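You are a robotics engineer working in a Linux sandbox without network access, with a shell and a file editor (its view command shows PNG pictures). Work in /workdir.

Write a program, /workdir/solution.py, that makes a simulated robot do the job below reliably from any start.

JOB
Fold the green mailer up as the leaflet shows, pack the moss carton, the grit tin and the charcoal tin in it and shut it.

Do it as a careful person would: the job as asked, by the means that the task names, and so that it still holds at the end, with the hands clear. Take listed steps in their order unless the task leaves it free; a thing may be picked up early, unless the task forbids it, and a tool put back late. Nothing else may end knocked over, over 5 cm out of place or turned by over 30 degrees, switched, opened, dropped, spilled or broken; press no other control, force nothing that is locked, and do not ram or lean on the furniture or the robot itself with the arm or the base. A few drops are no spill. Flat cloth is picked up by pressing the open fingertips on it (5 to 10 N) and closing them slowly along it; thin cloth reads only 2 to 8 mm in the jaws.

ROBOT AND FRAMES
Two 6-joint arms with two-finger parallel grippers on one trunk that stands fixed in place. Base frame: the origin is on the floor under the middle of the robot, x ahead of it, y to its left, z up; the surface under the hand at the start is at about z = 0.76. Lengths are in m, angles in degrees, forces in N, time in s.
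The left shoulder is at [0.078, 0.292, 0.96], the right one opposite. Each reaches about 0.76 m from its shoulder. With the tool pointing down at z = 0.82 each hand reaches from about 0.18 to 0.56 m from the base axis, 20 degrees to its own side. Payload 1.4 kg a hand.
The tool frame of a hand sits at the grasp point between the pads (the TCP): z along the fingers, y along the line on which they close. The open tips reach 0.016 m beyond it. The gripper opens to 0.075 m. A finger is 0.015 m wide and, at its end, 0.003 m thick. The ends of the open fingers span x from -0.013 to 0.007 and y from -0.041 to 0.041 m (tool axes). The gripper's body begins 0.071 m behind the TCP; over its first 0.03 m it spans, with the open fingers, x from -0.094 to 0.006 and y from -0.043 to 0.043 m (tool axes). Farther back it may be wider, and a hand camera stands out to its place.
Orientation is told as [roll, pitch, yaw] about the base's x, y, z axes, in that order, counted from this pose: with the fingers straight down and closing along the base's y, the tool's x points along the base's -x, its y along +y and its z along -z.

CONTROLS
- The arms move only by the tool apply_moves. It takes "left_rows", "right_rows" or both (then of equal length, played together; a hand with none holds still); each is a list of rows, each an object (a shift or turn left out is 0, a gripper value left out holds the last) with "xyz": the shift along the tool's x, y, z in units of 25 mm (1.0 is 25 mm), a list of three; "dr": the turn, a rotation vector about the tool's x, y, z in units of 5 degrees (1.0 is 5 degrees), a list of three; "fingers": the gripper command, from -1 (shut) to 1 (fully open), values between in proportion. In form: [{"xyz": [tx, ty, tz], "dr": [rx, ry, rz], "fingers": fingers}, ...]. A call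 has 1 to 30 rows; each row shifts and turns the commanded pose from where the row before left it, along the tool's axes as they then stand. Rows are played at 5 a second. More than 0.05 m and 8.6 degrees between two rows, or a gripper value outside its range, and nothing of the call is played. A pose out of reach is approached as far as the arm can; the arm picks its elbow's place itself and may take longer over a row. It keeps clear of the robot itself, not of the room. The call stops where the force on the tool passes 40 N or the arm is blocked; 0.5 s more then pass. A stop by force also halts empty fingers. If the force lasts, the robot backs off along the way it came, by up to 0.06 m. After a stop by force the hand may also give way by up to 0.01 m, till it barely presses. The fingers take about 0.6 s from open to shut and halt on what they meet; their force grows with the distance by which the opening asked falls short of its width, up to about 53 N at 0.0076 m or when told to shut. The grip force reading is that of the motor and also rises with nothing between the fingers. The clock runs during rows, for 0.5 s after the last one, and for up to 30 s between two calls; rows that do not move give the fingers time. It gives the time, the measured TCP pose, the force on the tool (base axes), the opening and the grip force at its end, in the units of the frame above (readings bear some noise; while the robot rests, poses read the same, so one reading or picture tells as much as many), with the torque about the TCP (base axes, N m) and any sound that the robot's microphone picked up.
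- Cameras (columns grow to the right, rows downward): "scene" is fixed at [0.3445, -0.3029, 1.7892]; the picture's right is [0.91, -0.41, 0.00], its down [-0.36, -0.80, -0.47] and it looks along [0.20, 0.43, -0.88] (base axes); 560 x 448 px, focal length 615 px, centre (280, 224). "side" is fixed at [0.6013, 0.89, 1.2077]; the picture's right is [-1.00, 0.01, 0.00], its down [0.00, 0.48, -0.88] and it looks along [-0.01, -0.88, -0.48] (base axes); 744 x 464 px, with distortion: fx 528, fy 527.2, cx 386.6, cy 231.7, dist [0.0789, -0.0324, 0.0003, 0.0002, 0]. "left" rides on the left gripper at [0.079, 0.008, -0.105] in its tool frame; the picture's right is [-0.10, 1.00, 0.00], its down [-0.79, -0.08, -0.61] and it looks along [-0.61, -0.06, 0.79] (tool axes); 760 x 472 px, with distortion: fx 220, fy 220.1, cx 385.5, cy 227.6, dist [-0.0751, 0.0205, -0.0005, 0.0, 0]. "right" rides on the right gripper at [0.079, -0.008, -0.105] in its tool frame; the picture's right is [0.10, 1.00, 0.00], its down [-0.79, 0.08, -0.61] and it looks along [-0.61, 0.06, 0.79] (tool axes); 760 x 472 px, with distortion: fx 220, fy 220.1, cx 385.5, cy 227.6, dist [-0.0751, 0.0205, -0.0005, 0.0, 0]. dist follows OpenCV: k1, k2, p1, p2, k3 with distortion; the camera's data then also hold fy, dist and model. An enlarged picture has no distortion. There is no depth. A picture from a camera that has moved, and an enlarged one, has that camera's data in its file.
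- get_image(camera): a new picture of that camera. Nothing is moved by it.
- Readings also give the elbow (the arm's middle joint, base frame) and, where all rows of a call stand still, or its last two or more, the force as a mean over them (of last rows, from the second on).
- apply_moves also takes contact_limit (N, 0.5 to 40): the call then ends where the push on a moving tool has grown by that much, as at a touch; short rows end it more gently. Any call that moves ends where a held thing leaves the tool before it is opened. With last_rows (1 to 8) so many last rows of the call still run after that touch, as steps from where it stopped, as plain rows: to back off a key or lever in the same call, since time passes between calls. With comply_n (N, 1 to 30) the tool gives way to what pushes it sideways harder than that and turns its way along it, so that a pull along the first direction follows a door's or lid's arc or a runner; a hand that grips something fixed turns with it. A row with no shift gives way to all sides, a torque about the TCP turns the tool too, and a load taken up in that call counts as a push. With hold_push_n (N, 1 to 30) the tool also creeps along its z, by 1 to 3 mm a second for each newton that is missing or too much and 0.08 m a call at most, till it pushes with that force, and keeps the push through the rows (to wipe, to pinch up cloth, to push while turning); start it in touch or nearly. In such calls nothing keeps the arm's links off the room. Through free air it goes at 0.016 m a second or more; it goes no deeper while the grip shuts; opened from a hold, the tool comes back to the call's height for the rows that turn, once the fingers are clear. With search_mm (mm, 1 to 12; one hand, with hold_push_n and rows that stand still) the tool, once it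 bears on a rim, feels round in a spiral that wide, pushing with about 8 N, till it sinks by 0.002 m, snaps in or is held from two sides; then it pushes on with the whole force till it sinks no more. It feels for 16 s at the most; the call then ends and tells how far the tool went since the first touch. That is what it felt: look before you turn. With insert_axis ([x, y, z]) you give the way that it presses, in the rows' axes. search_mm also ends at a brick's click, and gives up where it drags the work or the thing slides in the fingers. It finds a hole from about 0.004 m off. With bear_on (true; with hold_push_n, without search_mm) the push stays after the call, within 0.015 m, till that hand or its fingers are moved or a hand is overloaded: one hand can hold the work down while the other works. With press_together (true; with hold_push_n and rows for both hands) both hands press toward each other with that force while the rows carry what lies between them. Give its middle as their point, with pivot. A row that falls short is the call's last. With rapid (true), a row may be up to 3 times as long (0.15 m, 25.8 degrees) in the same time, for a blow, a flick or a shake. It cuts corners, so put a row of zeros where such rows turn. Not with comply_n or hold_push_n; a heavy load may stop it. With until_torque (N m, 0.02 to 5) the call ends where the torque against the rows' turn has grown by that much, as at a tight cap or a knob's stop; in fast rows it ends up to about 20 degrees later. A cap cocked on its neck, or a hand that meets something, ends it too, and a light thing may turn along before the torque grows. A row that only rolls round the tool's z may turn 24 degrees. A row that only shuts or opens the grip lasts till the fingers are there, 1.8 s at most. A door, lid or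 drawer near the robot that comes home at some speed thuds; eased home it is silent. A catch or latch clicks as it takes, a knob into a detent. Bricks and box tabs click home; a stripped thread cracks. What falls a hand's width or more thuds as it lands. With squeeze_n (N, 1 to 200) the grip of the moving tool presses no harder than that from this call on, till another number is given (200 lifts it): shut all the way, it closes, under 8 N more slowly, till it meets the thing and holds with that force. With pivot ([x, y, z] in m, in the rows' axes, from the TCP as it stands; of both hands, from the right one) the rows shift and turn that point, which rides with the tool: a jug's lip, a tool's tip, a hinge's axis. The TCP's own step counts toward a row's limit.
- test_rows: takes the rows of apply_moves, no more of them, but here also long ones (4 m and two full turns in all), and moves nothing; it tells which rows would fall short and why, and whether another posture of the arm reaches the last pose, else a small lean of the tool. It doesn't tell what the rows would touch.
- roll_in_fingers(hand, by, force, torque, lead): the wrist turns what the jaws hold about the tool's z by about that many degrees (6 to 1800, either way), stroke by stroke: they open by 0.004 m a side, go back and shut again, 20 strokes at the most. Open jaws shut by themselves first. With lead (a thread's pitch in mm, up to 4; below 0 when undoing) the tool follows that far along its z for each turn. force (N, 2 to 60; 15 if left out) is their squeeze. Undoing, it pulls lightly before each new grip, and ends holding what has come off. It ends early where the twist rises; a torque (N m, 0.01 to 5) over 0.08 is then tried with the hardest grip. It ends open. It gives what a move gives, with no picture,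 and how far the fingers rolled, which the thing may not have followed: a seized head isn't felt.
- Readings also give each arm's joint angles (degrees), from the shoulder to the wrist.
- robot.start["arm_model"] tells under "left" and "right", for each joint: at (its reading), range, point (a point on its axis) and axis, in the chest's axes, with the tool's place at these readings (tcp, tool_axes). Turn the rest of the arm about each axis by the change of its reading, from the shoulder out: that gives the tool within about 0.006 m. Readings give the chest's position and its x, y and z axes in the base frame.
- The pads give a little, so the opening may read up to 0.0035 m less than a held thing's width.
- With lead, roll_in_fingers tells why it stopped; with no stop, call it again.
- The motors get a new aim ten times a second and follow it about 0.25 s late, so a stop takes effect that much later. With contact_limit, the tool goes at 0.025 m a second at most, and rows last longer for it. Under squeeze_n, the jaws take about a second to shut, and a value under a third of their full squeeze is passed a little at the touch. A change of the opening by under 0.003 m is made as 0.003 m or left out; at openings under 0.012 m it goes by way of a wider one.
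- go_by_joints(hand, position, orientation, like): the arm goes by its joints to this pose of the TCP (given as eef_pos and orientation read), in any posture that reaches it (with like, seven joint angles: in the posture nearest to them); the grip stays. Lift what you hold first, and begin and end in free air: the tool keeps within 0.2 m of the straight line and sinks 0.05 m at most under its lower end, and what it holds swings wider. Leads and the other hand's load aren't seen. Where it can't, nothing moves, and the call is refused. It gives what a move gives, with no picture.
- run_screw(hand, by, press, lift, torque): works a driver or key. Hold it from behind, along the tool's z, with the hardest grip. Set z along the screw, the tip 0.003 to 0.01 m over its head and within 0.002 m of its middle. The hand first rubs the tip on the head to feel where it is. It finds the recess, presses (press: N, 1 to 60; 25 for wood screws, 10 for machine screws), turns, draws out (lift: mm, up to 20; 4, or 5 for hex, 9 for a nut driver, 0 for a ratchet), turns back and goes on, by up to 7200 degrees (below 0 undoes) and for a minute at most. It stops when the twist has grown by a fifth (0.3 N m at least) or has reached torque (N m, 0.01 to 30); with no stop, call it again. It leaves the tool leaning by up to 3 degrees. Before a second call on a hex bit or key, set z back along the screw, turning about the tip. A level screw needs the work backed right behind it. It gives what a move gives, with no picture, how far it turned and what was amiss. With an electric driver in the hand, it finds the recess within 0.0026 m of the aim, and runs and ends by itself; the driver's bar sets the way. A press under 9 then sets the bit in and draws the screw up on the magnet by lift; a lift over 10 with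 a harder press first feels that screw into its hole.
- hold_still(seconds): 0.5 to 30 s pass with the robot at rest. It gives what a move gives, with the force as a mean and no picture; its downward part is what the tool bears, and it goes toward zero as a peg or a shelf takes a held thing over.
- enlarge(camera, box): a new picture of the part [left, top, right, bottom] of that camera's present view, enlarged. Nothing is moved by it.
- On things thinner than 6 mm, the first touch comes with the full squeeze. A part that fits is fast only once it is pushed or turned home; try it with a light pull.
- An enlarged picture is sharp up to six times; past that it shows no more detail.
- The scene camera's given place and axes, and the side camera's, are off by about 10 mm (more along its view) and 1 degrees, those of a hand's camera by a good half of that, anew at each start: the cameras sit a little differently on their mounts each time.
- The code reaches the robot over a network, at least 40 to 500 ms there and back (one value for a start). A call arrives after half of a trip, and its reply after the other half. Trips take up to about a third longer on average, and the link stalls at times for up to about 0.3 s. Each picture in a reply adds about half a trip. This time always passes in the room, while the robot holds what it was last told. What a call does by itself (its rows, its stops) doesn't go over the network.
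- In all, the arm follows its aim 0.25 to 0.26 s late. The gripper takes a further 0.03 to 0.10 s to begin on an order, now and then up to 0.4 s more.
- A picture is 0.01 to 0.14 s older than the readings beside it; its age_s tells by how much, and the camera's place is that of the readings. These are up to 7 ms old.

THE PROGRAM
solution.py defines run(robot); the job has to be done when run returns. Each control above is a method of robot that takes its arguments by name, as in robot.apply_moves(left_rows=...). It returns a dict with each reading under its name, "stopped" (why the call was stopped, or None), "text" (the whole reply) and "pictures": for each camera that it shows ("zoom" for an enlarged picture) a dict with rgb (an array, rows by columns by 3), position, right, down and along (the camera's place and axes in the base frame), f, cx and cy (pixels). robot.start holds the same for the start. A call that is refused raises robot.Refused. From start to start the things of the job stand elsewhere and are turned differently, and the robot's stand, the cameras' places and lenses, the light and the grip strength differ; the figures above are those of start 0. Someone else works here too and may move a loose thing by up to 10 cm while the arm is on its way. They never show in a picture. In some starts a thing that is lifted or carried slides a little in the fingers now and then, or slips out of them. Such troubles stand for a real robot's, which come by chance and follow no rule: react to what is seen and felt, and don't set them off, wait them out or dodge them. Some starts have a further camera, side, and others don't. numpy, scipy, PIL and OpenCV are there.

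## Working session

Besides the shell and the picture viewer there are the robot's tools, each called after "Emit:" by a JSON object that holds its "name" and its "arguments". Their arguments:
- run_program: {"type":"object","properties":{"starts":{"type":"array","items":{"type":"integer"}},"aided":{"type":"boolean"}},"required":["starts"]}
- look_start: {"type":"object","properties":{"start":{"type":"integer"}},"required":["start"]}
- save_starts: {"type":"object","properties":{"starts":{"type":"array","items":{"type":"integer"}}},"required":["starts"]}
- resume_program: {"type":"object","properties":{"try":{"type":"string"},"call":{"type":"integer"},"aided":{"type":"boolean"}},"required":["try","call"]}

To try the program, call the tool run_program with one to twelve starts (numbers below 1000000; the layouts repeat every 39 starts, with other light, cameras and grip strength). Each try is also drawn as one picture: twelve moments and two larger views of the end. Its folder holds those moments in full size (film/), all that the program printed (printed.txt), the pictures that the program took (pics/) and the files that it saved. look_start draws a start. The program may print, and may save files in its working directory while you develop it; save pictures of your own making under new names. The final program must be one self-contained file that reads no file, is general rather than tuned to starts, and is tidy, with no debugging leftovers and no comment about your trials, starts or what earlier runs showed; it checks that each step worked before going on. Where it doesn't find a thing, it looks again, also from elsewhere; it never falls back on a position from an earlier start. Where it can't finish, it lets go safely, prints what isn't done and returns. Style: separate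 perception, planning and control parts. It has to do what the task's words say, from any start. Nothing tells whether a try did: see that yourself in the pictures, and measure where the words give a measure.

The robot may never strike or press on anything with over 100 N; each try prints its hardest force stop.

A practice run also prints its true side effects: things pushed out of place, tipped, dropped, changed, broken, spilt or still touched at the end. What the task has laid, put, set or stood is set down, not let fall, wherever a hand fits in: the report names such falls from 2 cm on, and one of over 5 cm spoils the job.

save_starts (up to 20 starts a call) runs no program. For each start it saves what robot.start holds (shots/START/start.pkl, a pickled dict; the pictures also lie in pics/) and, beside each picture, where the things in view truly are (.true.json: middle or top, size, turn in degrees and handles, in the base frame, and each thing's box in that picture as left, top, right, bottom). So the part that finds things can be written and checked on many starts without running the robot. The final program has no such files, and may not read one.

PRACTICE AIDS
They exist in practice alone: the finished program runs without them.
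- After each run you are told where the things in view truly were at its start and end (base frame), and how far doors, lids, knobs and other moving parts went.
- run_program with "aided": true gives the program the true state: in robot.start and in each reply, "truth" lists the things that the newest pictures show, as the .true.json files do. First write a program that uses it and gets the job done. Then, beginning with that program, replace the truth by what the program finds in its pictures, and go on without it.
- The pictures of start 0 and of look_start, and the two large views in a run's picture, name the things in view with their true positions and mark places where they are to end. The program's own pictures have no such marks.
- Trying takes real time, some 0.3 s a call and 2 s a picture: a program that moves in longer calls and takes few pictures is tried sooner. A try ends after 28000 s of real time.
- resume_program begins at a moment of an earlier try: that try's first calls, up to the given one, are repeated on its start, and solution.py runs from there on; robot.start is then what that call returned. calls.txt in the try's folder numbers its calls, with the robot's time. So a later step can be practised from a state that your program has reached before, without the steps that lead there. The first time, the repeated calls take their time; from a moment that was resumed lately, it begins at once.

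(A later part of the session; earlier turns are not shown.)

Emit:
{"name": "run_program", "arguments": {"starts": [39,41,42,45,46,47,48,50,52,53,56,61], "aided": true}}

```text
start 39: the program ran to its end; ended at 982 s after 599 calls; force stops 1, the hardest at 40 N; side effects: none; picture: runs/067_start39/film.png
truly, at the start (base frame, m): green mailer middle [0.494, 0.217, 0.721], turned -90.0 degrees; moss carton middle [0.596, -0.098, 0.736], turned 83.0 degrees; green mailer inside top [0.498, 0.217, 0.723], turned -90.0 degrees; grit tin middle [0.514, -0.091, 0.735], turned 91.0 degrees; charcoal tin middle [0.678, -0.104, 0.736], turned 90.0 degrees; green mailer front wall middle [0.405, 0.217, 0.721], turned to 0.0 degrees (shut 90.0, open 0.0); green mailer right front ear middle [0.406, 0.102, 0.721], turned to -0.0 degrees (shut 90.0, open 0.0); plant guide card middle [0.374, -0.631, 0.829], turned -158.0 degrees; green mailer right outer wall middle [0.494, 0.091, 0.721], turned to -0.0 degrees (shut 90.0, open 0.0); green mailer left front ear middle [0.406, 0.332, 0.721], turned to -0.0 degrees (shut 90.0, open 0.0); green mailer right wall top middle [0.494, 0.055, 0.721], turned to 0.0 degrees (shut 90.0, open 0.0); clip jar lid middle [0.324, -0.715, 0.879], turned to 220.0 degrees (shut 0.0, open 220.0); green mailer right inner wall middle [0.494, 0.02, 0.721], turned to 0.0 degrees (shut 90.0, open 0.0); green mailer left outer wall middle [0.494, 0.343, 0.721], turned to -0.0 degrees (shut 90.0, open 0.0); plastic beaker middle [0.229, -0.694, 0.801], turned 180.0 degrees; green mailer back wall middle [0.583, 0.217, 0.721], turned to -0.0 degrees (shut 90.0, open 0.0)
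truly, at the end (base frame, m): green mailer middle [0.431, 0.101, 0.721], turned -88.0 degrees; moss carton middle [0.445, 0.044, 0.733], turned 6.0 degrees; green mailer inside top [0.435, 0.101, 0.723], turned -88.0 degrees; grit tin middle [0.434, 0.09, 0.732], turned 1.0 degrees; charcoal tin middle [0.445, 0.153, 0.733], turned 98.0 degrees; green mailer left wall top middle [0.428, 0.191, 0.787], turned to 89.6 degrees (shut 90.0, open 0.0); green mailer left lid wing middle [0.427, 0.183, 0.775], turned to 88.8 degrees (shut 90.0, open 0.0); green mailer left front ear middle [0.396, 0.19, 0.753], turned to 89.5 degrees (shut 90.0, open 0.0); green mailer left outer wall middle [0.428, 0.195, 0.754], turned to 89.6 degrees (shut 90.0, open 0.0); plant guide card middle [0.374, -0.631, 0.829], turned -158.0 degrees; green mailer left inner wall middle [0.428, 0.187, 0.755], turned to 89.8 degrees (shut 90.0, open 0.0); green mailer left back ear middle [0.46, 0.192, 0.753], turned to 89.5 degrees (shut 90.0, open 0.0); green mailer tuck flap middle [0.379, 0.099, 0.782], turned to 98.5 degrees (shut 90.0, open 0.0); green mailer lid middle [0.435, 0.101, 0.799], turned to 77.8 degrees (shut 90.0, open 0.0); green mailer front wall middle [0.374, 0.099, 0.754], turned to 89.1 degrees (shut 90.0, open 0.0); clip jar lid middle [0.324, -0.715, 0.879], turned to 220.0 degrees (shut 0.0, open 220.0)
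truly, parts that move: green mailer front wall turns from 90 (shut) to 0 (open) degrees: 0 at the start, 0 to 142.1 on the way, 89.1 at the end; green mailer right front ear turns from 90 (shut) to 0 (open) degrees: -0 at the start, -11.8 to 157.2 on the way, 89.5 at the end; green mailer right outer wall turns from 90 (shut) to 0 (open) degrees: -0 at the start, -0.1 to 90.4 on the way, 89.6 at the end; green mailer left front ear turns from 90 (shut) to 0 (open) degrees: -0 at the start, -11.8 to 159.1 on the way, 89.5 at the end; green mailer right wall top turns from 90 (shut) to 0 (open) degrees: 0 at the start, 0 to 98 on the way, 89.2 at the end; clip jar lid turns from 0 (shut) to 220 (open) degrees: 220 at the start, 220 to 220 on the way, 220 at the end; green mailer right inner wall turns from 90 (shut) to 0 (open) degrees: 0 at the start, 0 to 109.3 on the way, 90.2 at the end; green mailer left outer wall turns from 90 (shut) to 0 (open) degrees: -0 at the start, -0 to 90.3 on the way, 89.6 at the end

start 41: the program ran to its end; ended at 871 s after 522 calls; force stops 0; side effects: none; picture: runs/067_start41/film.png
truly, at the start (base frame, m): green mailer middle [0.394, 0.064, 0.721], turned -114.0 degrees; moss carton middle [0.473, -0.288, 0.736], turned -58.0 degrees; green mailer inside top [0.397, 0.062, 0.723], turned -114.0 degrees; grit tin middle [0.54, -0.241, 0.735], turned -50.0 degrees; charcoal tin middle [0.406, -0.336, 0.736], turned -51.0 degrees; green mailer right inner wall middle [0.313, -0.116, 0.721], turned to 0.0 degrees (shut 90.0, open 0.0); green mailer right front ear middle [0.267, -0.006, 0.721], turned to -0.0 degrees (shut 90.0, open 0.0); green mailer right wall top middle [0.328, -0.084, 0.721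], turned to 0.0 degrees (shut 90.0, open 0.0); green mailer front wall middle [0.313, 0.1, 0.721], turned to 0.0 degrees (shut 90.0, open 0.0); goods tray middle [0.473, -0.288, 0.725], turned -55.0 degrees; green mailer right outer wall middle [0.342, -0.051, 0.721], turned to -0.0 degrees (shut 90.0, open 0.0); green mailer right back ear middle [0.427, -0.077, 0.721], turned to 0.0 degrees (shut 90.0, open 0.0); green mailer left front ear middle [0.36, 0.204, 0.721], turned to -0.0 degrees (shut 90.0, open 0.0); green mailer back wall middle [0.475, 0.027, 0.721], turned to -0.0 degrees (shut 90.0, open 0.0); green mailer right lid wing middle [0.512, -0.105, 0.721], turned to 0.0 degrees (shut 90.0, open 0.0); green mailer left outer wall middle [0.445, 0.179, 0.721], turned to -0.0 degrees (shut 90.0, open 0.0)
truly, at the end (base frame, m): green mailer middle [0.421, 0.013, 0.721], turned -96.0 degrees; moss carton middle [0.421, -0.041, 0.733], turned 1.0 degrees; green mailer inside top [0.425, 0.013, 0.723], turned -96.0 degrees; grit tin middle [0.426, 0.007, 0.732], turned -5.0 degrees; charcoal tin middle [0.436, 0.064, 0.733], turned -17.0 degrees; goods tray middle [0.473, -0.288, 0.725], turned -55.0 degrees; green mailer left wall top middle [0.43, 0.103, 0.787], turned to 89.9 degrees (shut 90.0, open 0.0); green mailer left front ear middle [0.399, 0.106, 0.753], turned to 89.5 degrees (shut 90.0, open 0.0); green mailer left outer wall middle [0.431, 0.106, 0.754], turned to 89.6 degrees (shut 90.0, open 0.0); green mailer right wall top middle [0.411, -0.077, 0.787], turned to 88.0 degrees (shut 90.0, open 0.0); green mailer left lid wing middle [0.431, 0.095, 0.76], turned to 89.1 degrees (shut 90.0, open 0.0); green mailer left inner wall middle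 [0.43, 0.099, 0.755], turned to 89.5 degrees (shut 90.0, open 0.0); green mailer left back ear middle [0.461, 0.099, 0.752], turned to 89.5 degrees (shut 90.0, open 0.0); green mailer right front ear middle [0.379, -0.073, 0.753], turned to 89.5 degrees (shut 90.0, open 0.0); green mailer right outer wall middle [0.411, -0.08, 0.754], turned to 89.6 degrees (shut 90.0, open 0.0); green mailer right lid wing middle [0.413, -0.069, 0.76], turned to 89.1 degrees (shut 90.0, open 0.0)
truly, parts that move: green mailer right inner wall turns from 90 (shut) to 0 (open) degrees: 0 at the start, -0.1 to 107.8 on the way, 91.3 at the end; green mailer right front ear turns from 90 (shut) to 0 (open) degrees: -0 at the start, -8.4 to 152.3 on the way, 89.5 at the end; green mailer right wall top turns from 90 (shut) to 0 (open) degrees: 0 at the start, -0.1 to 93.7 on the way, 88 at the end; green mailer front wall turns from 90 (shut) to 0 (open) degrees: 0 at the start, 0 to 140.5 on the way, 89.2 at the end; green mailer right outer wall turns from 90 (shut) to 0 (open) degrees: -0 at the start, -0.1 to 90.4 on the way, 89.6 at the end; green mailer right back ear turns from 90 (shut) to 0 (open) degrees: 0 at the start, -1.1 to 146.9 on the way, 89.5 at the end; green mailer left front ear turns from 90 (shut) to 0 (open) degrees: -0 at the start, -8.4 to 160.4 on the way, 89.5 at the end; green mailer back wall turns from 90 (shut) to 0 (open) degrees: -0 at the start, -0.2 to 91.2 on the way, 91.2 at the end

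start 42: the program ran to its end; ended at 1155 s after 615 calls; force stops 0; side effects: none; picture: runs/067_start42/film.png
truly, at the start (base frame, m): green mailer middle [0.342, 0.125, 0.721], turned -109.0 degrees; moss carton middle [0.452, -0.217, 0.736], turned 143.0 degrees; green mailer inside top [0.346, 0.124, 0.723], turned -109.0 degrees; grit tin middle [0.406, -0.284, 0.735], turned 151.0 degrees; charcoal tin middle [0.498, -0.149, 0.736], turned 150.0 degrees; green mailer front wall middle [0.258, 0.154, 0.721], turned to 0.0 degrees (shut 90.0, open 0.0); green mailer right outer wall middle [0.3, 0.006, 0.721], turned to -0.0 degrees (shut 90.0, open 0.0); green mailer back wall middle [0.426, 0.095, 0.721], turned to -0.0 degrees (shut 90.0, open 0.0); goods tray middle [0.452, -0.217, 0.725], turned 146.0 degrees; green mailer right front ear middle [0.221, 0.045, 0.721], turned to -0.0 degrees (shut 90.0, open 0.0); green mailer right back ear middle [0.387, -0.013, 0.721], turned to 0.0 degrees (shut 90.0, open 0.0); green mailer right wall top middle [0.288, -0.028, 0.721], turned to 0.0 degrees (shut 90.0, open 0.0); green mailer right inner wall middle [0.277, -0.061, 0.721], turned to 0.0 degrees (shut 90.0, open 0.0); green mailer left outer wall middle [0.383, 0.244, 0.721], turned to -0.0 degrees (shut 90.0, open 0.0); green mailer left front ear middle [0.297, 0.262, 0.721], turned to -0.0 degrees (shut 90.0, open 0.0); green mailer left back ear middle [0.463, 0.204, 0.721], turned to 0.0 degrees (shut 90.0, open 0.0)
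truly, at the end (base frame, m): green mailer middle [0.415, 0.05, 0.721], turned -91.0 degrees; moss carton middle [0.426, -0.01, 0.733], turned -179.0 degrees; green mailer inside top [0.419, 0.05, 0.723], turned -91.0 degrees; grit tin middle [0.417, 0.034, 0.732], turned -178.0 degrees; charcoal tin middle [0.426, 0.097, 0.733], turned 98.0 degrees; green mailer left wall top middle [0.417, 0.14, 0.787], turned to 90.1 degrees (shut 90.0, open 0.0); green mailer left lid wing middle [0.415, 0.132, 0.775], turned to 89.3 degrees (shut 90.0, open 0.0); green mailer left front ear middle [0.385, 0.141, 0.753], turned to 89.5 degrees (shut 90.0, open 0.0); goods tray middle [0.452, -0.217, 0.725], turned 146.0 degrees; green mailer left outer wall middle [0.417, 0.144, 0.754], turned to 89.6 degrees (shut 90.0, open 0.0); green mailer left inner wall middle [0.417, 0.136, 0.755], turned to 89.2 degrees (shut 90.0, open 0.0); green mailer left back ear middle [0.449, 0.139, 0.753], turned to 89.5 degrees (shut 90.0, open 0.0); green mailer tuck flap middle [0.363, 0.051, 0.782], turned to 99.0 degrees (shut 90.0, open 0.0); green mailer lid middle [0.418, 0.05, 0.799], turned to 77.4 degrees (shut 90.0, open 0.0); green mailer right wall top middle [0.413, -0.04, 0.787], turned to 89.5 degrees (shut 90.0, open 0.0); green mailer front wall middle [0.358, 0.051, 0.754], turned to 89.2 degrees (shut 90.0, open 0.0)
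truly, parts that move: green mailer front wall turns from 90 (shut) to 0 (open) degrees: 0 at the start, 0 to 143.3 on the way, 89.2 at the end; green mailer right outer wall turns from 90 (shut) to 0 (open) degrees: -0 at the start, -0.1 to 90.4 on the way, 89.6 at the end; green mailer back wall turns from 90 (shut) to 0 (open) degrees: -0 at the start, -0.2 to 91.2 on the way, 89.6 at the end; green mailer right front ear turns from 90 (shut) to 0 (open) degrees: -0 at the start, -14.5 to 150.9 on the way, 89.5 at the end; green mailer right back ear turns from 90 (shut) to 0 (open) degrees: 0 at the start, -0.6 to 160 on the way, 89.5 at the end; green mailer right wall top turns from 90 (shut) to 0 (open) degrees: 0 at the start, 0 to 98 on the way, 89.5 at the end; green mailer right inner wall turns from 90 (shut) to 0 (open) degrees: 0 at the start, 0 to 109.8 on the way, 89.9 at the end; green mailer left outer wall turns from 90 (shut) to 0 (open) degrees: -0 at the start, -0 to 89.9 on the way, 89.6 at the end

start 45: the program ran to its end; ended at 981 s after 628 calls; force stops 0; side effects: none; picture: runs/067_start45/film.png
truly, at the start (base frame, m): green mailer middle [0.337, 0.258, 0.721], turned -63.0 degrees; moss carton middle [0.357, -0.161, 0.736], turned -14.0 degrees; green mailer inside top [0.34, 0.259, 0.723], turned -63.0 degrees; grit tin middle [0.373, -0.08, 0.735], turned -6.0 degrees; charcoal tin middle [0.341, -0.241, 0.736], turned -7.0 degrees; green mailer front wall middle [0.257, 0.218, 0.721], turned to 0.0 degrees (shut 90.0, open 0.0); green mailer right outer wall middle [0.393, 0.145, 0.721], turned to -0.0 degrees (shut 90.0, open 0.0); green mailer right front ear middle [0.31, 0.115, 0.721],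 turned to -0.0 degrees (shut 90.0, open 0.0); goods tray middle [0.357, -0.161, 0.725], turned -11.0 degrees; green mailer back wall middle [0.416, 0.298, 0.721], turned to -0.0 degrees (shut 90.0, open 0.0); green mailer right wall top middle [0.409, 0.113, 0.721], turned to 0.0 degrees (shut 90.0, open 0.0); green mailer right back ear middle [0.467, 0.194, 0.721], turned to 0.0 degrees (shut 90.0, open 0.0); green mailer right inner wall middle [0.425, 0.081, 0.721], turned to 0.0 degrees (shut 90.0, open 0.0); green mailer left outer wall middle [0.28, 0.37, 0.721], turned to -0.0 degrees (shut 90.0, open 0.0); green mailer left front ear middle [0.207, 0.321, 0.721], turned to -0.0 degrees (shut 90.0, open 0.0); green mailer left back ear middle [0.363, 0.4, 0.721], turned to 0.0 degrees (shut 90.0, open 0.0)
truly, at the end (base frame, m): green mailer middle [0.394, 0.113, 0.721], turned -79.0 degrees; moss carton middle [0.413, 0.06, 0.733], turned 16.0 degrees; green mailer inside top [0.398, 0.113, 0.723], turned -79.0 degrees; grit tin middle [0.397, 0.106, 0.732], turned 9.0 degrees; charcoal tin middle [0.392, 0.164, 0.733], turned 105.0 degrees; green mailer left wall top middle [0.377, 0.201, 0.787], turned to 89.0 degrees (shut 90.0, open 0.0); green mailer left front ear middle [0.346, 0.195, 0.753], turned to 89.5 degrees (shut 90.0, open 0.0); green mailer left outer wall middle [0.376, 0.205, 0.754], turned to 89.6 degrees (shut 90.0, open 0.0); green mailer left lid wing middle [0.38, 0.194, 0.76], turned to 89.1 degrees (shut 90.0, open 0.0); green mailer left inner wall middle [0.378, 0.198, 0.755], turned to 90.4 degrees (shut 90.0, open 0.0); green mailer left back ear middle [0.407, 0.207, 0.752], turned to 89.5 degrees (shut 90.0, open 0.0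); green mailer lid middle [0.394, 0.113, 0.784], turned to 91.3 degrees (shut 90.0, open 0.0); goods tray middle [0.357, -0.161, 0.725], turned -11.0 degrees; green mailer front wall middle [0.338, 0.102, 0.754], turned to 89.2 degrees (shut 90.0, open 0.0); green mailer tuck flap middle [0.341, 0.102, 0.753], turned to 88.4 degrees (shut 90.0, open 0.0); green mailer back wall middle [0.449, 0.123, 0.754], turned to 91.2 degrees (shut 90.0, open 0.0)
truly, parts that move: green mailer front wall turns from 90 (shut) to 0 (open) degrees: 0 at the start, 0 to 148.6 on the way, 89.2 at the end; green mailer right outer wall turns from 90 (shut) to 0 (open) degrees: -0 at the start, -0.1 to 90.4 on the way, 89.6 at the end; green mailer right front ear turns from 90 (shut) to 0 (open) degrees: -0 at the start, -28.3 to 154.6 on the way, 89.5 at the end; green mailer back wall turns from 90 (shut) to 0 (open) degrees: -0 at the start, -0.7 to 91.2 on the way, 91.2 at the end; green mailer right wall top turns from 90 (shut) to 0 (open) degrees: 0 at the start, -0.1 to 98.4 on the way, 90.4 at the end; green mailer right back ear turns from 90 (shut) to 0 (open) degrees: 0 at the start, -0.8 to 156.9 on the way, 89.5 at the end; green mailer right inner wall turns from 90 (shut) to 0 (open) degrees: 0 at the start, 0 to 109.4 on the way, 89 at the end; green mailer left outer wall turns from 90 (shut) to 0 (open) degrees: -0 at the start, -0 to 90 on the way, 89.6 at the end

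start 46: the program ran to its end; ended at 828 s after 527 calls; force stops 0; side effects: none; picture: runs/067_start46/film.png
truly, at the start (base frame, m): green mailer middle [0.433, 0.141, 0.721], turned -29.0 degrees; moss carton middle [0.467, -0.271, 0.736], turned -51.0 degrees; green mailer inside top [0.434, 0.144, 0.723], turned -29.0 degrees; grit tin middle [0.528, -0.216, 0.735], turned -43.0 degrees; charcoal tin middle [0.406, -0.325, 0.736], turned -44.0 degrees; green mailer left front ear middle [0.289, 0.12, 0.721], turned to -0.0 degrees (shut 90.0, open 0.0); goods tray middle [0.467, -0.271, 0.725], turned -48.0 degrees; green mailer front wall middle [0.389, 0.063, 0.721], turned to 0.0 degrees (shut 90.0, open 0.0); green mailer left outer wall middle [0.322, 0.202, 0.721], turned to -0.0 degrees (shut 90.0, open 0.0); green mailer left wall top middle [0.291, 0.219, 0.721], turned to -0.0 degrees (shut 90.0, open 0.0); green mailer left inner wall middle [0.26, 0.236, 0.721], turned to -0.0 degrees (shut 90.0, open 0.0); green mailer right front ear middle [0.49, 0.008, 0.721], turned to -0.0 degrees (shut 90.0, open 0.0); green mailer left back ear middle [0.375, 0.273, 0.721], turned to 0.0 degrees (shut 90.0, open 0.0); green mailer back wall middle [0.476, 0.219, 0.721], turned to -0.0 degrees (shut 90.0, open 0.0); green mailer right outer wall middle [0.543, 0.079, 0.721], turned to -0.0 degrees (shut 90.0, open 0.0); green mailer right wall top middle [0.574, 0.062, 0.721], turned to 0.0 degrees (shut 90.0, open 0.0)
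truly, at the end (base frame, m): green mailer middle [0.417, -0.003, 0.721], turned -89.0 degrees; moss carton middle [0.421, -0.058, 0.733], turned 5.0 degrees; green mailer inside top [0.421, -0.003, 0.723], turned -89.0 degrees; grit tin middle [0.42, -0.01, 0.732], turned -3.0 degrees; charcoal tin middle [0.425, 0.046, 0.733], turned -8.0 degrees; goods tray middle [0.467, -0.271, 0.725], turned -48.0 degrees; green mailer right wall top middle [0.418, -0.093, 0.787], turned to 88.8 degrees (shut 90.0, open 0.0); green mailer right front ear middle [0.386, -0.093, 0.753], turned to 89.5 degrees (shut 90.0, open 0.0); green mailer right outer wall middle [0.418, -0.096, 0.754], turned to 89.6 degrees (shut 90.0, open 0.0); green mailer right lid wing middle [0.419, -0.085, 0.76], turned to 89.1 degrees (shut 90.0, open 0.0); green mailer right inner wall middle [0.417, -0.089, 0.755], turned to 90.6 degrees (shut 90.0, open 0.0); green mailer right back ear middle [0.448, -0.092, 0.752], turned to 89.5 degrees (shut 90.0, open 0.0); green mailer left wall top middle [0.416, 0.088, 0.787], turned to 89.8 degrees (shut 90.0, open 0.0); green mailer left front ear middle [0.384, 0.087, 0.753], turned to 89.5 degrees (shut 90.0, open 0.0); green mailer left outer wall middle [0.416, 0.091, 0.754], turned to 89.6 degrees (shut 90.0, open 0.0); green mailer left lid wing middle [0.417, 0.08, 0.76], turned to 89.1 degrees (shut 90.0, open 0.0)
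truly, parts that move: green mailer left front ear turns from 90 (shut) to 0 (open) degrees: -0 at the start, -15.1 to 158.6 on the way, 89.5 at the end; green mailer front wall turns from 90 (shut) to 0 (open) degrees: 0 at the start, 0 to 143.6 on the way, 89.2 at the end; green mailer left outer wall turns from 90 (shut) to 0 (open) degrees: -0 at the start, -0 to 89.9 on the way, 89.6 at the end; green mailer left wall top turns from 90 (shut) to 0 (open) degrees: -0 at the start, -0.1 to 98.2 on the way, 89.8 at the end; green mailer left inner wall turns from 90 (shut) to 0 (open) degrees: -0 at the start, -0 to 109 on the way, 89.5 at the end; green mailer right front ear turns from 90 (shut) to 0 (open) degrees: -0 at the start, -15.1 to 158.4 on the way, 89.5 at the end; green mailer left back ear turns from 90 (shut) to 0 (open) degrees: 0 at the start, -0.1 to 149.8 on the way, 89.5 at the end; green mailer back wall turns from 90 (shut) to 0 (open) degrees: -0 at the start, -0.2 to 91.2 on the way, 91.2 at the end

start 47: the program ran to its end; ended at 925 s after 569 calls; force stops 1, the hardest at 40 N; side effects: none; picture: runs/067_start47/film.png
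truly, at the start (base frame, m): green mailer middle [0.397, 0.034, 0.721], turned -111.0 degrees; moss carton middle [0.445, -0.324, 0.736], turned -62.0 degrees; green mailer inside top [0.401, 0.033, 0.723], turned -111.0 degrees; grit tin middle [0.515, -0.282, 0.735], turned -54.0 degrees; charcoal tin middle [0.374, -0.366, 0.736], turned -55.0 degrees; green mailer front wall middle [0.315, 0.067, 0.721], turned to 0.0 degrees (shut 90.0, open 0.0); green mailer right front ear middle [0.274, -0.041, 0.721], turned to -0.0 degrees (shut 90.0, open 0.0); green mailer left front ear middle [0.358, 0.173, 0.721], turned to -0.0 degrees (shut 90.0, open 0.0); green mailer right outer wall middle [0.351, -0.083, 0.721], turned to -0.0 degrees (shut 90.0, open 0.0); green mailer left outer wall middle [0.443, 0.151, 0.721], turned to -0.0 degrees (shut 90.0, open 0.0); green mailer back wall middle [0.48, 0.001, 0.721], turned to -0.0 degrees (shut 90.0, open 0.0); green mailer right wall top middle [0.338, -0.116, 0.721], turned to 0.0 degrees (shut 90.0, open 0.0); green mailer left wall top middle [0.457, 0.185, 0.721], turned to 0.0 degrees (shut 90.0, open 0.0); green mailer right back ear middle [0.437, -0.105, 0.721], turned to 0.0 degrees (shut 90.0, open 0.0); green mailer left back ear middle [0.521, 0.109, 0.721], turned to 0.0 degrees (shut 90.0, open 0.0); green mailer right inner wall middle [0.325, -0.149, 0.721], turned to 0.0 degrees (shut 90.0, open 0.0)
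truly, at the end (base frame, m): green mailer middle [0.434, -0.051, 0.721], turned -90.0 degrees; moss carton middle [0.439, -0.108, 0.733], turned 2.0 degrees; green mailer inside top [0.438, -0.051, 0.723], turned -90.0 degrees; grit tin middle [0.442, -0.06, 0.732], turned -5.0 degrees; charcoal tin middle [0.442, -0.005, 0.733], turned -58.0 degrees; goods tray middle [0.445, -0.324, 0.725], turned -59.0 degrees; green mailer right wall top middle [0.434, -0.141, 0.787], turned to 89.0 degrees (shut 90.0, open 0.0); green mailer right front ear middle [0.402, -0.141, 0.753], turned to 89.5 degrees (shut 90.0, open 0.0); green mailer right outer wall middle [0.434, -0.144, 0.754], turned to 89.6 degrees (shut 90.0, open 0.0); green mailer right lid wing middle [0.435, -0.133, 0.76], turned to 89.1 degrees (shut 90.0, open 0.0); green mailer right inner wall middle [0.434, -0.137, 0.755], turned to 90.4 degrees (shut 90.0, open 0.0); green mailer right back ear middle [0.465, -0.141, 0.752], turned to 89.5 degrees (shut 90.0, open 0.0); green mailer lid middle [0.434, -0.051, 0.784], turned to 91.2 degrees (shut 90.0, open 0.0); green mailer front wall middle [0.377, -0.051, 0.754], turned to 89.2 degrees (shut 90.0, open 0.0); green mailer tuck flap middle [0.38, -0.051, 0.753], turned to 88.4 degrees (shut 90.0, open 0.0); green mailer back wall middle [0.49, -0.051, 0.754], turned to 91.2 degrees (shut 90.0, open 0.0)
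truly, parts that move: green mailer front wall turns from 90 (shut) to 0 (open) degrees: 0 at the start, 0 to 144.3 on the way, 89.2 at the end; green mailer right front ear turns from 90 (shut) to 0 (open) degrees: -0 at the start, -17.2 to 158.5 on the way, 89.5 at the end; green mailer left front ear turns from 90 (shut) to 0 (open) degrees: -0 at the start, -17.2 to 157.3 on the way, 89.5 at the end; green mailer right outer wall turns from 90 (shut) to 0 (open) degrees: -0 at the start, -0.1 to 90.4 on the way, 89.6 at the end; green mailer left outer wall turns from 90 (shut) to 0 (open) degrees: -0 at the start, -0 to 89.9 on the way, 89.6 at the end; green mailer back wall turns from 90 (shut) to 0 (open) degrees: -0 at the start, -0.3 to 91.2 on the way, 91.2 at the end; green mailer right wall top turns from 90 (shut) to 0 (open) degrees: 0 at the start, -0.1 to 93.9 on the way, 89 at the end; green mailer left wall top turns from 90 (shut) to 0 (open) degrees: 0 at the start, 0 to 98.2 on the way, 90.1 at the end

start 48: the program ran to its end; ended at 885 s after 541 calls; force stops 1, the hardest at 40 N; side effects: none; picture: runs/067_start48/film.png
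truly, at the start (base frame, m): green mailer middle [0.448, 0.122, 0.721], turned -91.0 degrees; moss carton middle [0.462, -0.236, 0.736], turned 67.0 degrees; green mailer inside top [0.452, 0.122, 0.723], turned -91.0 degrees; grit tin middle [0.385, -0.208, 0.735], turned 75.0 degrees; charcoal tin middle [0.539, -0.264, 0.736], turned 74.0 degrees; green mailer front wall middle [0.359, 0.124, 0.721], turned to 0.0 degrees (shut 90.0, open 0.0); green mailer right front ear middle [0.358, 0.009, 0.721], turned to -0.0 degrees (shut 90.0, open 0.0); goods tray middle [0.462, -0.236, 0.725], turned 70.0 degrees; green mailer left front ear middle [0.363, 0.239, 0.721], turned to -0.0 degrees (shut 90.0, open 0.0); green mailer right inner wall middle [0.444, -0.075, 0.721], turned to 0.0 degrees (shut 90.0, open 0.0); green mailer right outer wall middle [0.445, -0.004, 0.721], turned to -0.0 degrees (shut 90.0, open 0.0); green mailer right wall top middle [0.445, -0.039, 0.721], turned to 0.0 degrees (shut 90.0, open 0.0); green mailer left outer wall middle [0.451, 0.248, 0.721], turned to -0.0 degrees (shut 90.0, open 0.0); green mailer back wall middle [0.537, 0.12, 0.721], turned to -0.0 degrees (shut 90.0, open 0.0); green mailer left wall top middle [0.452, 0.284, 0.721], turned to 0.0 degrees (shut 90.0, open 0.0); green mailer right back ear middle [0.533, 0.005, 0.721], turned to 0.0 degrees (shut 90.0, open 0.0)
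truly, at the end (base frame, m): green mailer middle [0.411, 0.0, 0.721], turned -94.0 degrees; moss carton middle [0.411, -0.053, 0.733], turned 1.0 degrees; green mailer inside top [0.415, -0.001, 0.723], turned -94.0 degrees; grit tin middle [0.416, -0.002, 0.732], turned -7.0 degrees; charcoal tin middle [0.424, 0.052, 0.733], turned 113.0 degrees; goods tray middle [0.462, -0.236, 0.725], turned 70.0 degrees; green mailer right wall top middle [0.405, -0.09, 0.787], turned to 89.4 degrees (shut 90.0, open 0.0); green mailer right front ear middle [0.373, -0.088, 0.753], turned to 89.5 degrees (shut 90.0, open 0.0); green mailer right outer wall middle [0.405, -0.094, 0.754], turned to 89.6 degrees (shut 90.0, open 0.0); green mailer right lid wing middle [0.407, -0.083, 0.76], turned to 89.1 degrees (shut 90.0, open 0.0); green mailer right inner wall middle [0.405, -0.087, 0.755], turned to 90.0 degrees (shut 90.0, open 0.0); green mailer right back ear middle [0.436, -0.093, 0.752], turned to 89.5 degrees (shut 90.0, open 0.0); green mailer left wall top middle [0.418, 0.09, 0.787], turned to 89.0 degrees (shut 90.0, open 0.0); green mailer left front ear middle [0.386, 0.092, 0.753], turned to 89.5 degrees (shut 90.0, open 0.0); green mailer left outer wall middle [0.418, 0.093, 0.754], turned to 89.6 degrees (shut 90.0, open 0.0); green mailer left lid wing middle [0.419, 0.082, 0.76], turned to 89.2 degrees (shut 90.0, open 0.0)
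truly, parts that move: green mailer front wall turns from 90 (shut) to 0 (open) degrees: 0 at the start, 0 to 143.8 on the way, 89.4 at the end; green mailer right front ear turns from 90 (shut) to 0 (open) degrees: -0 at the start, -15.8 to 159.5 on the way, 89.5 at the end; green mailer left front ear turns from 90 (shut) to 0 (open) degrees: -0 at the start, -15.8 to 156.8 on the way, 89.5 at the end; green mailer right inner wall turns from 90 (shut) to 0 (open) degrees: 0 at the start, 0 to 105.6 on the way, 90 at the end; green mailer right outer wall turns from 90 (shut) to 0 (open) degrees: -0 at the start, -0.1 to 90.5 on the way, 89.6 at the end; green mailer right wall top turns from 90 (shut) to 0 (open) degrees: 0 at the start, 0 to 98 on the way, 89.4 at the end; green mailer left outer wall turns from 90 (shut) to 0 (open) degrees: -0 at the start, -0 to 90 on the way, 89.6 at the end; green mailer back wall turns from 90 (shut) to 0 (open) degrees: -0 at the start, -0.2 to 91.2 on the way, 90.9 at the end

start 50: the program ran to its end; ended at 1009 s after 664 calls; force stops 1, the hardest at 40 N; side effects: none; picture: runs/067_start50/film.png
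truly, at the start (base frame, m): green mailer middle [0.362, 0.157, 0.721], turned -102.0 degrees; moss carton middle [0.433, -0.202, 0.736], turned -33.0 degrees; green mailer inside top [0.366, 0.156, 0.723], turned -102.0 degrees; grit tin middle [0.474, -0.131, 0.735], turned -25.0 degrees; charcoal tin middle [0.392, -0.273, 0.736], turned -26.0 degrees; green mailer right front ear middle [0.253, 0.062, 0.721], turned to -0.0 degrees (shut 90.0, open 0.0); green mailer front wall middle [0.275, 0.174, 0.721], turned to 0.0 degrees (shut 90.0, open 0.0); green mailer right outer wall middle [0.336, 0.033, 0.721], turned to -0.0 degrees (shut 90.0, open 0.0); green mailer right wall top middle [0.329, -0.002, 0.721], turned to 0.0 degrees (shut 90.0, open 0.0); green mailer right inner wall middle [0.322, -0.037, 0.721], turned to 0.0 degrees (shut 90.0, open 0.0); goods tray middle [0.433, -0.202, 0.725], turned -30.0 degrees; green mailer right back ear middle [0.424, 0.026, 0.721], turned to 0.0 degrees (shut 90.0, open 0.0); green mailer back wall middle [0.449, 0.139, 0.721], turned to -0.0 degrees (shut 90.0, open 0.0); green mailer left front ear middle [0.299, 0.287, 0.721], turned to -0.0 degrees (shut 90.0, open 0.0); green mailer left outer wall middle [0.387, 0.28, 0.721], turned to -0.0 degrees (shut 90.0, open 0.0); green mailer left wall top middle [0.394, 0.315, 0.721], turned to 0.0 degrees (shut 90.0, open 0.0)
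truly, at the end (base frame, m): green mailer middle [0.538, 0.042, 0.721], turned -87.0 degrees; moss carton middle [0.547, -0.012, 0.733], turned 9.0 degrees; green mailer inside top [0.542, 0.042, 0.723], turned -87.0 degrees; grit tin middle [0.539, 0.043, 0.732], turned 3.0 degrees; charcoal tin middle [0.542, 0.101, 0.733], turned 15.0 degrees; goods tray middle [0.436, -0.203, 0.725], turned -31.0 degrees; green mailer left lid wing middle [0.531, 0.125, 0.799], turned to 88.3 degrees (shut 90.0, open 0.0); green mailer left wall top middle [0.533, 0.132, 0.787], turned to 89.7 degrees (shut 90.0, open 0.0); green mailer left front ear middle [0.502, 0.13, 0.752], turned to 89.5 degrees (shut 90.0, open 0.0); green mailer tuck flap middle [0.476, 0.039, 0.848], turned to 41.4 degrees (shut 90.0, open 0.0); green mailer left outer wall middle [0.533, 0.135, 0.754], turned to 89.6 degrees (shut 90.0, open 0.0); green mailer left inner wall middle [0.533, 0.128, 0.755], turned to 89.7 degrees (shut 90.0, open 0.0); plant guide card middle [0.224, -0.731, 0.829], turned -158.0 degrees; green mailer left back ear middle [0.564, 0.134, 0.753], turned to 89.5 degrees (shut 90.0, open 0.0); green mailer right lid wing middle [0.539, -0.041, 0.799], turned to 88.6 degrees (shut 90.0, open 0.0); green mailer right wall top middle [0.542, -0.048, 0.787], turned to 88.5 degrees (shut 90.0, open 0.0)
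truly, parts that move: green mailer right front ear turns from 90 (shut) to 0 (open) degrees: -0 at the start, -18.6 to 150.3 on the way, 89.5 at the end; green mailer front wall turns from 90 (shut) to 0 (open) degrees: 0 at the start, 0 to 144.7 on the way, 90.7 at the end; green mailer right outer wall turns from 90 (shut) to 0 (open) degrees: -0 at the start, -0.1 to 90.4 on the way, 89.6 at the end; green mailer right wall top turns from 90 (shut) to 0 (open) degrees: 0 at the start, 0 to 97.9 on the way, 88.5 at the end; green mailer right inner wall turns from 90 (shut) to 0 (open) degrees: 0 at the start, 0 to 108.9 on the way, 90.7 at the end; green mailer right back ear turns from 90 (shut) to 0 (open) degrees: 0 at the start, -0.3 to 158.8 on the way, 89.5 at the end; green mailer back wall turns from 90 (shut) to 0 (open) degrees: -0 at the start, -0.3 to 91.2 on the way, 90.1 at the end; green mailer left front ear turns from 90 (shut) to 0 (open) degrees: -0 at the start, -18.6 to 161 on the way, 89.5 at the end

start 52: the program ran to its end; ended at 898 s after 525 calls; force stops 0; side effects: none; picture: runs/067_start52/film.png
truly, at the start (base frame, m): green mailer middle [0.357, 0.225, 0.721], turned -108.0 degrees; moss carton middle [0.382, -0.117, 0.736], turned 59.0 degrees; green mailer inside top [0.36, 0.224, 0.723], turned -108.0 degrees; grit tin middle [0.31, -0.079, 0.735], turned 67.0 degrees; charcoal tin middle [0.455, -0.156, 0.736], turned 66.0 degrees; green mailer left outer wall middle [0.396, 0.345, 0.721], turned to -0.0 degrees (shut 90.0, open 0.0); green mailer back wall middle [0.441, 0.198, 0.721], turned to -0.0 degrees (shut 90.0, open 0.0); green mailer left back ear middle [0.476, 0.307, 0.721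], turned to 0.0 degrees (shut 90.0, open 0.0); green mailer left wall top middle [0.407, 0.379, 0.721], turned to 0.0 degrees (shut 90.0, open 0.0); green mailer front wall middle [0.272, 0.253, 0.721], turned to 0.0 degrees (shut 90.0, open 0.0); green mailer left front ear middle [0.309, 0.362, 0.721], turned to -0.0 degrees (shut 90.0, open 0.0); green mailer left inner wall middle [0.418, 0.413, 0.721], turned to 0.0 degrees (shut 90.0, open 0.0); goods tray middle [0.382, -0.117, 0.725], turned 62.0 degrees; green mailer left lid wing middle [0.557, 0.271, 0.721], turned to 0.0 degrees (shut 90.0, open 0.0); green mailer lid middle [0.524, 0.17, 0.721], turned to -0.0 degrees (shut 90.0, open 0.0); green mailer right outer wall middle [0.317, 0.106, 0.721], turned to -0.0 degrees (shut 90.0, open 0.0)
truly, at the end (base frame, m): green mailer middle [0.417, 0.093, 0.721], turned -91.0 degrees; moss carton middle [0.427, 0.039, 0.733], turned 6.0 degrees; green mailer inside top [0.421, 0.093, 0.723], turned -91.0 degrees; grit tin middle [0.424, 0.088, 0.732], turned -2.0 degrees; charcoal tin middle [0.428, 0.145, 0.733], turned 102.0 degrees; green mailer left wall top middle [0.419, 0.184, 0.787], turned to 89.5 degrees (shut 90.0, open 0.0); green mailer left front ear middle [0.387, 0.184, 0.753], turned to 89.5 degrees (shut 90.0, open 0.0); green mailer left outer wall middle [0.419, 0.187, 0.754], turned to 89.6 degrees (shut 90.0, open 0.0); green mailer left lid wing middle [0.42, 0.175, 0.76], turned to 91.2 degrees (shut 90.0, open 0.0); green mailer left inner wall middle [0.419, 0.18, 0.755], turned to 89.9 degrees (shut 90.0, open 0.0); plant guide card middle [0.224, -0.631, 0.829], turned -158.0 degrees; green mailer left back ear middle [0.449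, 0.183, 0.752], turned to 89.5 degrees (shut 90.0, open 0.0); goods tray middle [0.382, -0.117, 0.725], turned 62.0 degrees; green mailer lid middle [0.418, 0.093, 0.784], turned to 91.3 degrees (shut 90.0, open 0.0); green mailer front wall middle [0.36, 0.094, 0.754], turned to 89.2 degrees (shut 90.0, open 0.0); green mailer tuck flap middle [0.363, 0.094, 0.753], turned to 88.3 degrees (shut 90.0, open 0.0)
truly, parts that move: green mailer left outer wall turns from 90 (shut) to 0 (open) degrees: -0 at the start, -0 to 89.9 on the way, 89.6 at the end; green mailer back wall turns from 90 (shut) to 0 (open) degrees: -0 at the start, -0.2 to 91.2 on the way, 91.1 at the end; green mailer left back ear turns from 90 (shut) to 0 (open) degrees: 0 at the start, -0.2 to 147.4 on the way, 89.5 at the end; green mailer left wall top turns from 90 (shut) to 0 (open) degrees: 0 at the start, 0 to 98.2 on the way, 89.5 at the end; green mailer front wall turns from 90 (shut) to 0 (open) degrees: 0 at the start, 0 to 144.8 on the way, 89.2 at the end; green mailer left front ear turns from 90 (shut) to 0 (open) degrees: -0 at the start, -18.9 to 158.4 on the way, 89.5 at the end; green mailer left inner wall turns from 90 (shut) to 0 (open) degrees: 0 at the start, 0 to 109.6 on the way, 89.9 at the end; green mailer left lid wing turns from 90 (shut) to 0 (open) degrees: 0 at the start, 0 to 159.6 on the way, 91.2 at the end

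start 53: the program ran to its end; ended at 989 s after 530 calls; force stops 0; side effects: none; picture: runs/067_start53/film.png
truly, at the start (base frame, m): green mailer middle [0.325, 0.075, 0.721], turned -103.0 degrees; moss carton middle [0.386, -0.309, 0.736], turned -119.0 degrees; green mailer inside top [0.329, 0.074, 0.723], turned -103.0 degrees; grit tin middle [0.459, -0.345, 0.735], turned -111.0 degrees; charcoal tin middle [0.312, -0.273, 0.736], turned -112.0 degrees; green mailer right outer wall middle [0.296, -0.048, 0.721], turned to -0.0 degrees (shut 90.0, open 0.0); green mailer right front ear middle [0.213, -0.017, 0.721], turned to -0.0 degrees (shut 90.0, open 0.0); green mailer right wall top middle [0.288, -0.083, 0.721], turned to 0.0 degrees (shut 90.0, open 0.0); green mailer front wall middle [0.239, 0.096, 0.721], turned to -0.0 degrees (shut 90.0, open 0.0); green mailer right inner wall middle [0.279, -0.117, 0.721], turned to 0.0 degrees (shut 90.0, open 0.0); green mailer right back ear middle [0.384, -0.057, 0.721], turned to 0.0 degrees (shut 90.0, open 0.0); green mailer back wall middle [0.412, 0.054, 0.721], turned to -0.0 degrees (shut 90.0, open 0.0); goods tray middle [0.386, -0.309, 0.725], turned -116.0 degrees; green mailer right lid wing middle [0.472, -0.069, 0.721], turned to 0.0 degrees (shut 90.0, open 0.0); green mailer left front ear middle [0.267, 0.207, 0.721], turned to -0.0 degrees (shut 90.0, open 0.0); green mailer left outer wall middle [0.355, 0.197, 0.721], turned to -0.0 degrees (shut 90.0, open 0.0)
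truly, at the end (base frame, m): green mailer middle [0.418, -0.053, 0.721], turned -90.0 degrees; moss carton middle [0.424, -0.108, 0.733], turned -174.0 degrees; green mailer inside top [0.422, -0.053, 0.723], turned -90.0 degrees; grit tin middle [0.424, -0.058, 0.732], turned -1.0 degrees; charcoal tin middle [0.433, 0.001, 0.733], turned -132.0 degrees; goods tray middle [0.386, -0.309, 0.725], turned -116.0 degrees; green mailer right wall top middle [0.419, -0.144, 0.787], turned to 89.1 degrees (shut 90.0, open 0.0); green mailer right front ear middle [0.387, -0.144, 0.753], turned to 89.5 degrees (shut 90.0, open 0.0); green mailer right outer wall middle [0.419, -0.147, 0.754], turned to 89.6 degrees (shut 90.0, open 0.0); green mailer right lid wing middle [0.42, -0.136, 0.76], turned to 89.1 degrees (shut 90.0, open 0.0); green mailer right inner wall middle [0.418, -0.14, 0.755], turned to 90.2 degrees (shut 90.0, open 0.0); green mailer right back ear middle [0.449, -0.143, 0.752], turned to 89.5 degrees (shut 90.0, open 0.0); green mailer lid middle [0.418, -0.053, 0.784], turned to 91.2 degrees (shut 90.0, open 0.0); green mailer front wall middle [0.361, -0.054, 0.754], turned to 89.2 degrees (shut 90.0, open 0.0); green mailer tuck flap middle [0.364, -0.054, 0.753], turned to 88.4 degrees (shut 90.0, open 0.0); green mailer left wall top middle [0.418, 0.037, 0.787], turned to 89.9 degrees (shut 90.0, open 0.0)
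truly, parts that move: green mailer right outer wall turns from 90 (shut) to 0 (open) degrees: -0 at the start, -0.1 to 90.4 on the way, 89.6 at the end; green mailer right front ear turns from 90 (shut) to 0 (open) degrees: -0 at the start, -18.8 to 159.1 on the way, 89.5 at the end; green mailer right wall top turns from 90 (shut) to 0 (open) degrees: 0 at the start, 0 to 98.1 on the way, 89.1 at the end; green mailer front wall turns from 90 (shut) to 0 (open) degrees: -0 at the start, -0 to 144.9 on the way, 89.2 at the end; green mailer right inner wall turns from 90 (shut) to 0 (open) degrees: 0 at the start, 0 to 109.8 on the way, 90.2 at the end; green mailer right back ear turns from 90 (shut) to 0 (open) degrees: 0 at the start, -0.7 to 154.4 on the way, 89.5 at the end; green mailer back wall turns from 90 (shut) to 0 (open) degrees: -0 at the start, -0.2 to 91.2 on the way, 91.2 at the end; green mailer right lid wing turns from 90 (shut) to 0 (open) degrees: 0 at the start, 0 to 158.1 on the way, 89.1 at the end

start 56: the program ran to its end; ended at 957 s after 552 calls; force stops 1, the hardest at 40 N; side effects: none; picture: runs/067_start56/film.png
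truly, at the start (base frame, m): green mailer middle [0.419, 0.242, 0.721], turned -70.0 degrees; moss carton middle [0.463, -0.181, 0.736], turned 172.0 degrees; green mailer inside top [0.423, 0.243, 0.723], turned -70.0 degrees; grit tin middle [0.455, -0.262, 0.735], turned 180.0 degrees; charcoal tin middle [0.47, -0.099, 0.736], turned 179.0 degrees; green mailer front wall middle [0.335, 0.212, 0.721], turned to 0.0 degrees (shut 90.0, open 0.0); green mailer right front ear middle [0.375, 0.104, 0.721], turned to -0.0 degrees (shut 90.0, open 0.0); green mailer right outer wall middle [0.461, 0.123, 0.721], turned to -0.0 degrees (shut 90.0, open 0.0); green mailer left front ear middle [0.298, 0.321, 0.721], turned to -0.0 degrees (shut 90.0, open 0.0); goods tray middle [0.463, -0.181, 0.725], turned 175.0 degrees; green mailer right wall top middle [0.473, 0.09, 0.721], turned to 0.0 degrees (shut 90.0, open 0.0); green mailer left outer wall middle [0.377, 0.361, 0.721], turned to -0.0 degrees (shut 90.0, open 0.0); green mailer back wall middle [0.503, 0.272, 0.721], turned to -0.0 degrees (shut 90.0, open 0.0); green mailer right inner wall middle [0.485, 0.056, 0.721], turned to 0.0 degrees (shut 90.0, open 0.0); green mailer right back ear middle [0.54, 0.163, 0.721], turned to 0.0 degrees (shut 90.0, open 0.0); green mailer left wall top middle [0.365, 0.395, 0.721], turned to 0.0 degrees (shut 90.0, open 0.0)
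truly, at the end (base frame, m): green mailer middle [0.424, 0.075, 0.721], turned -90.0 degrees; moss carton middle [0.434, 0.022, 0.733], turned -173.0 degrees; green mailer inside top [0.428, 0.075, 0.723], turned -90.0 degrees; grit tin middle [0.432, 0.072, 0.732], turned 178.0 degrees; charcoal tin middle [0.437, 0.131, 0.733], turned 159.0 degrees; green mailer left wall top middle [0.423, 0.166, 0.787], turned to 89.9 degrees (shut 90.0, open 0.0); green mailer left front ear middle [0.391, 0.165, 0.753], turned to 89.5 degrees (shut 90.0, open 0.0); green mailer left outer wall middle [0.423, 0.169, 0.754], turned to 89.6 degrees (shut 90.0, open 0.0); green mailer left lid wing middle [0.424, 0.158, 0.76], turned to 89.1 degrees (shut 90.0, open 0.0); green mailer left inner wall middle [0.423, 0.162, 0.755], turned to 89.5 degrees (shut 90.0, open 0.0); goods tray middle [0.463, -0.181, 0.725], turned 175.0 degrees; green mailer left back ear middle [0.454, 0.166, 0.752], turned to 89.5 degrees (shut 90.0, open 0.0); plant guide card middle [0.275, -0.681, 0.829], turned -158.0 degrees; green mailer lid middle [0.424, 0.075, 0.784], turned to 91.2 degrees (shut 90.0, open 0.0); green mailer front wall middle [0.367, 0.075, 0.754], turned to 89.2 degrees (shut 90.0, open 0.0); green mailer tuck flap middle [0.37, 0.075, 0.753], turned to 88.4 degrees (shut 90.0, open 0.0)
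truly, parts that move: green mailer front wall turns from 90 (shut) to 0 (open) degrees: 0 at the start, 0 to 145.7 on the way, 89.2 at the end; green mailer right front ear turns from 90 (shut) to 0 (open) degrees: -0 at the start, -21.1 to 155.2 on the way, 89.5 at the end; green mailer right outer wall turns from 90 (shut) to 0 (open) degrees: -0 at the start, -0.1 to 90.4 on the way, 89.6 at the end; green mailer left front ear turns from 90 (shut) to 0 (open) degrees: -0 at the start, -21.1 to 159.4 on the way, 89.5 at the end; green mailer right wall top turns from 90 (shut) to 0 (open) degrees: 0 at the start, 0 to 98.7 on the way, 88.8 at the end; green mailer left outer wall turns from 90 (shut) to 0 (open) degrees: -0 at the start, -0 to 90.2 on the way, 89.6 at the end; green mailer back wall turns from 90 (shut) to 0 (open) degrees: -0 at the start, -0.5 to 91.2 on the way, 91.2 at the end; green mailer right inner wall turns from 90 (shut) to 0 (open) degrees: 0 at the start, 0 to 107.2 on the way, 90.6 at the end

start 61: the program ran to its end; ended at 1076 s after 563 calls; force stops 0; side effects: none; picture: runs/067_start61/film.png
truly, at the start (base frame, m): green mailer middle [0.377, 0.072, 0.721], turned -94.0 degrees; moss carton middle [0.384, -0.323, 0.736], turned 15.0 degrees; green mailer inside top [0.381, 0.072, 0.723], turned -94.0 degrees; grit tin middle [0.359, -0.245, 0.735], turned 23.0 degrees; charcoal tin middle [0.409, -0.401, 0.736], turned 22.0 degrees; green mailer front wall middle [0.288, 0.079, 0.721], turned to 0.0 degrees (shut 90.0, open 0.0); goods tray middle [0.384, -0.323, 0.725], turned 18.0 degrees; green mailer right front ear middle [0.281, -0.036, 0.721], turned to -0.0 degrees (shut 90.0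, open 0.0); green mailer right outer wall middle [0.368, -0.053, 0.721], turned to -0.0 degrees (shut 90.0, open 0.0); green mailer back wall middle [0.466, 0.066, 0.721], turned to -0.0 degrees (shut 90.0, open 0.0); green mailer left front ear middle [0.298, 0.193, 0.721], turned to -0.0 degrees (shut 90.0, open 0.0); green mailer right wall top middle [0.365, -0.089, 0.721], turned to 0.0 degrees (shut 90.0, open 0.0); green mailer left outer wall middle [0.386, 0.198, 0.721], turned to -0.0 degrees (shut 90.0, open 0.0); green mailer right back ear middle [0.456, -0.049, 0.721], turned to 0.0 degrees (shut 90.0, open 0.0); green mailer right inner wall middle [0.362, -0.124, 0.721], turned to 0.0 degrees (shut 90.0, open 0.0); green mailer left wall top middle [0.389, 0.234, 0.721], turned to 0.0 degrees (shut 90.0, open 0.0)
truly, at the end (base frame, m): green mailer middle [0.404, -0.048, 0.721], turned -97.0 degrees; moss carton middle [0.402, -0.103, 0.733], turned -4.0 degrees; green mailer inside top [0.408, -0.048, 0.723], turned -97.0 degrees; grit tin middle [0.41, -0.051, 0.732], turned -9.0 degrees; charcoal tin middle [0.423, 0.005, 0.733], turned 55.0 degrees; goods tray middle [0.384, -0.323, 0.725], turned 18.0 degrees; green mailer right wall top middle [0.393, -0.137, 0.787], turned to 88.9 degrees (shut 90.0, open 0.0); green mailer right front ear middle [0.361, -0.133, 0.753], turned to 89.5 degrees (shut 90.0, open 0.0); green mailer right outer wall middle [0.392, -0.141, 0.754], turned to 89.6 degrees (shut 90.0, open 0.0); green mailer right lid wing middle [0.395, -0.13, 0.76], turned to 89.4 degrees (shut 90.0, open 0.0); green mailer right inner wall middle [0.393, -0.134, 0.755], turned to 90.5 degrees (shut 90.0, open 0.0); green mailer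 right back ear middle [0.423, -0.141, 0.752], turned to 89.5 degrees (shut 90.0, open 0.0); green mailer lid middle [0.405, -0.048, 0.784], turned to 91.3 degrees (shut 90.0, open 0.0); green mailer front wall middle [0.348, -0.041, 0.754], turned to 89.3 degrees (shut 90.0, open 0.0); green mailer tuck flap middle [0.351, -0.041, 0.753], turned to 88.3 degrees (shut 90.0, open 0.0); green mailer left wall top middle [0.416, 0.042, 0.787], turned to 88.6 degrees (shut 90.0, open 0.0)
truly, parts that move: green mailer front wall turns from 90 (shut) to 0 (open) degrees: 0 at the start, 0 to 141.1 on the way, 89.3 at the end; green mailer right front ear turns from 90 (shut) to 0 (open) degrees: -0 at the start, -9.6 to 158.6 on the way, 89.5 at the end; green mailer right outer wall turns from 90 (shut) to 0 (open) degrees: -0 at the start, -0.1 to 90.4 on the way, 89.6 at the end; green mailer back wall turns from 90 (shut) to 0 (open) degrees: -0 at the start, -0.2 to 91.2 on the way, 91.1 at the end; green mailer left front ear turns from 90 (shut) to 0 (open) degrees: -0 at the start, -9.6 to 159.6 on the way, 89.5 at the end; green mailer right wall top turns from 90 (shut) to 0 (open) degrees: 0 at the start, -0.1 to 93.2 on the way, 88.9 at the end; green mailer left outer wall turns from 90 (shut) to 0 (open) degrees: -0 at the start, -0 to 89.9 on the way, 89.6 at the end; green mailer right back ear turns from 90 (shut) to 0 (open) degrees: 0 at the start, -0.6 to 155.6 on the way, 89.5 at the end
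```

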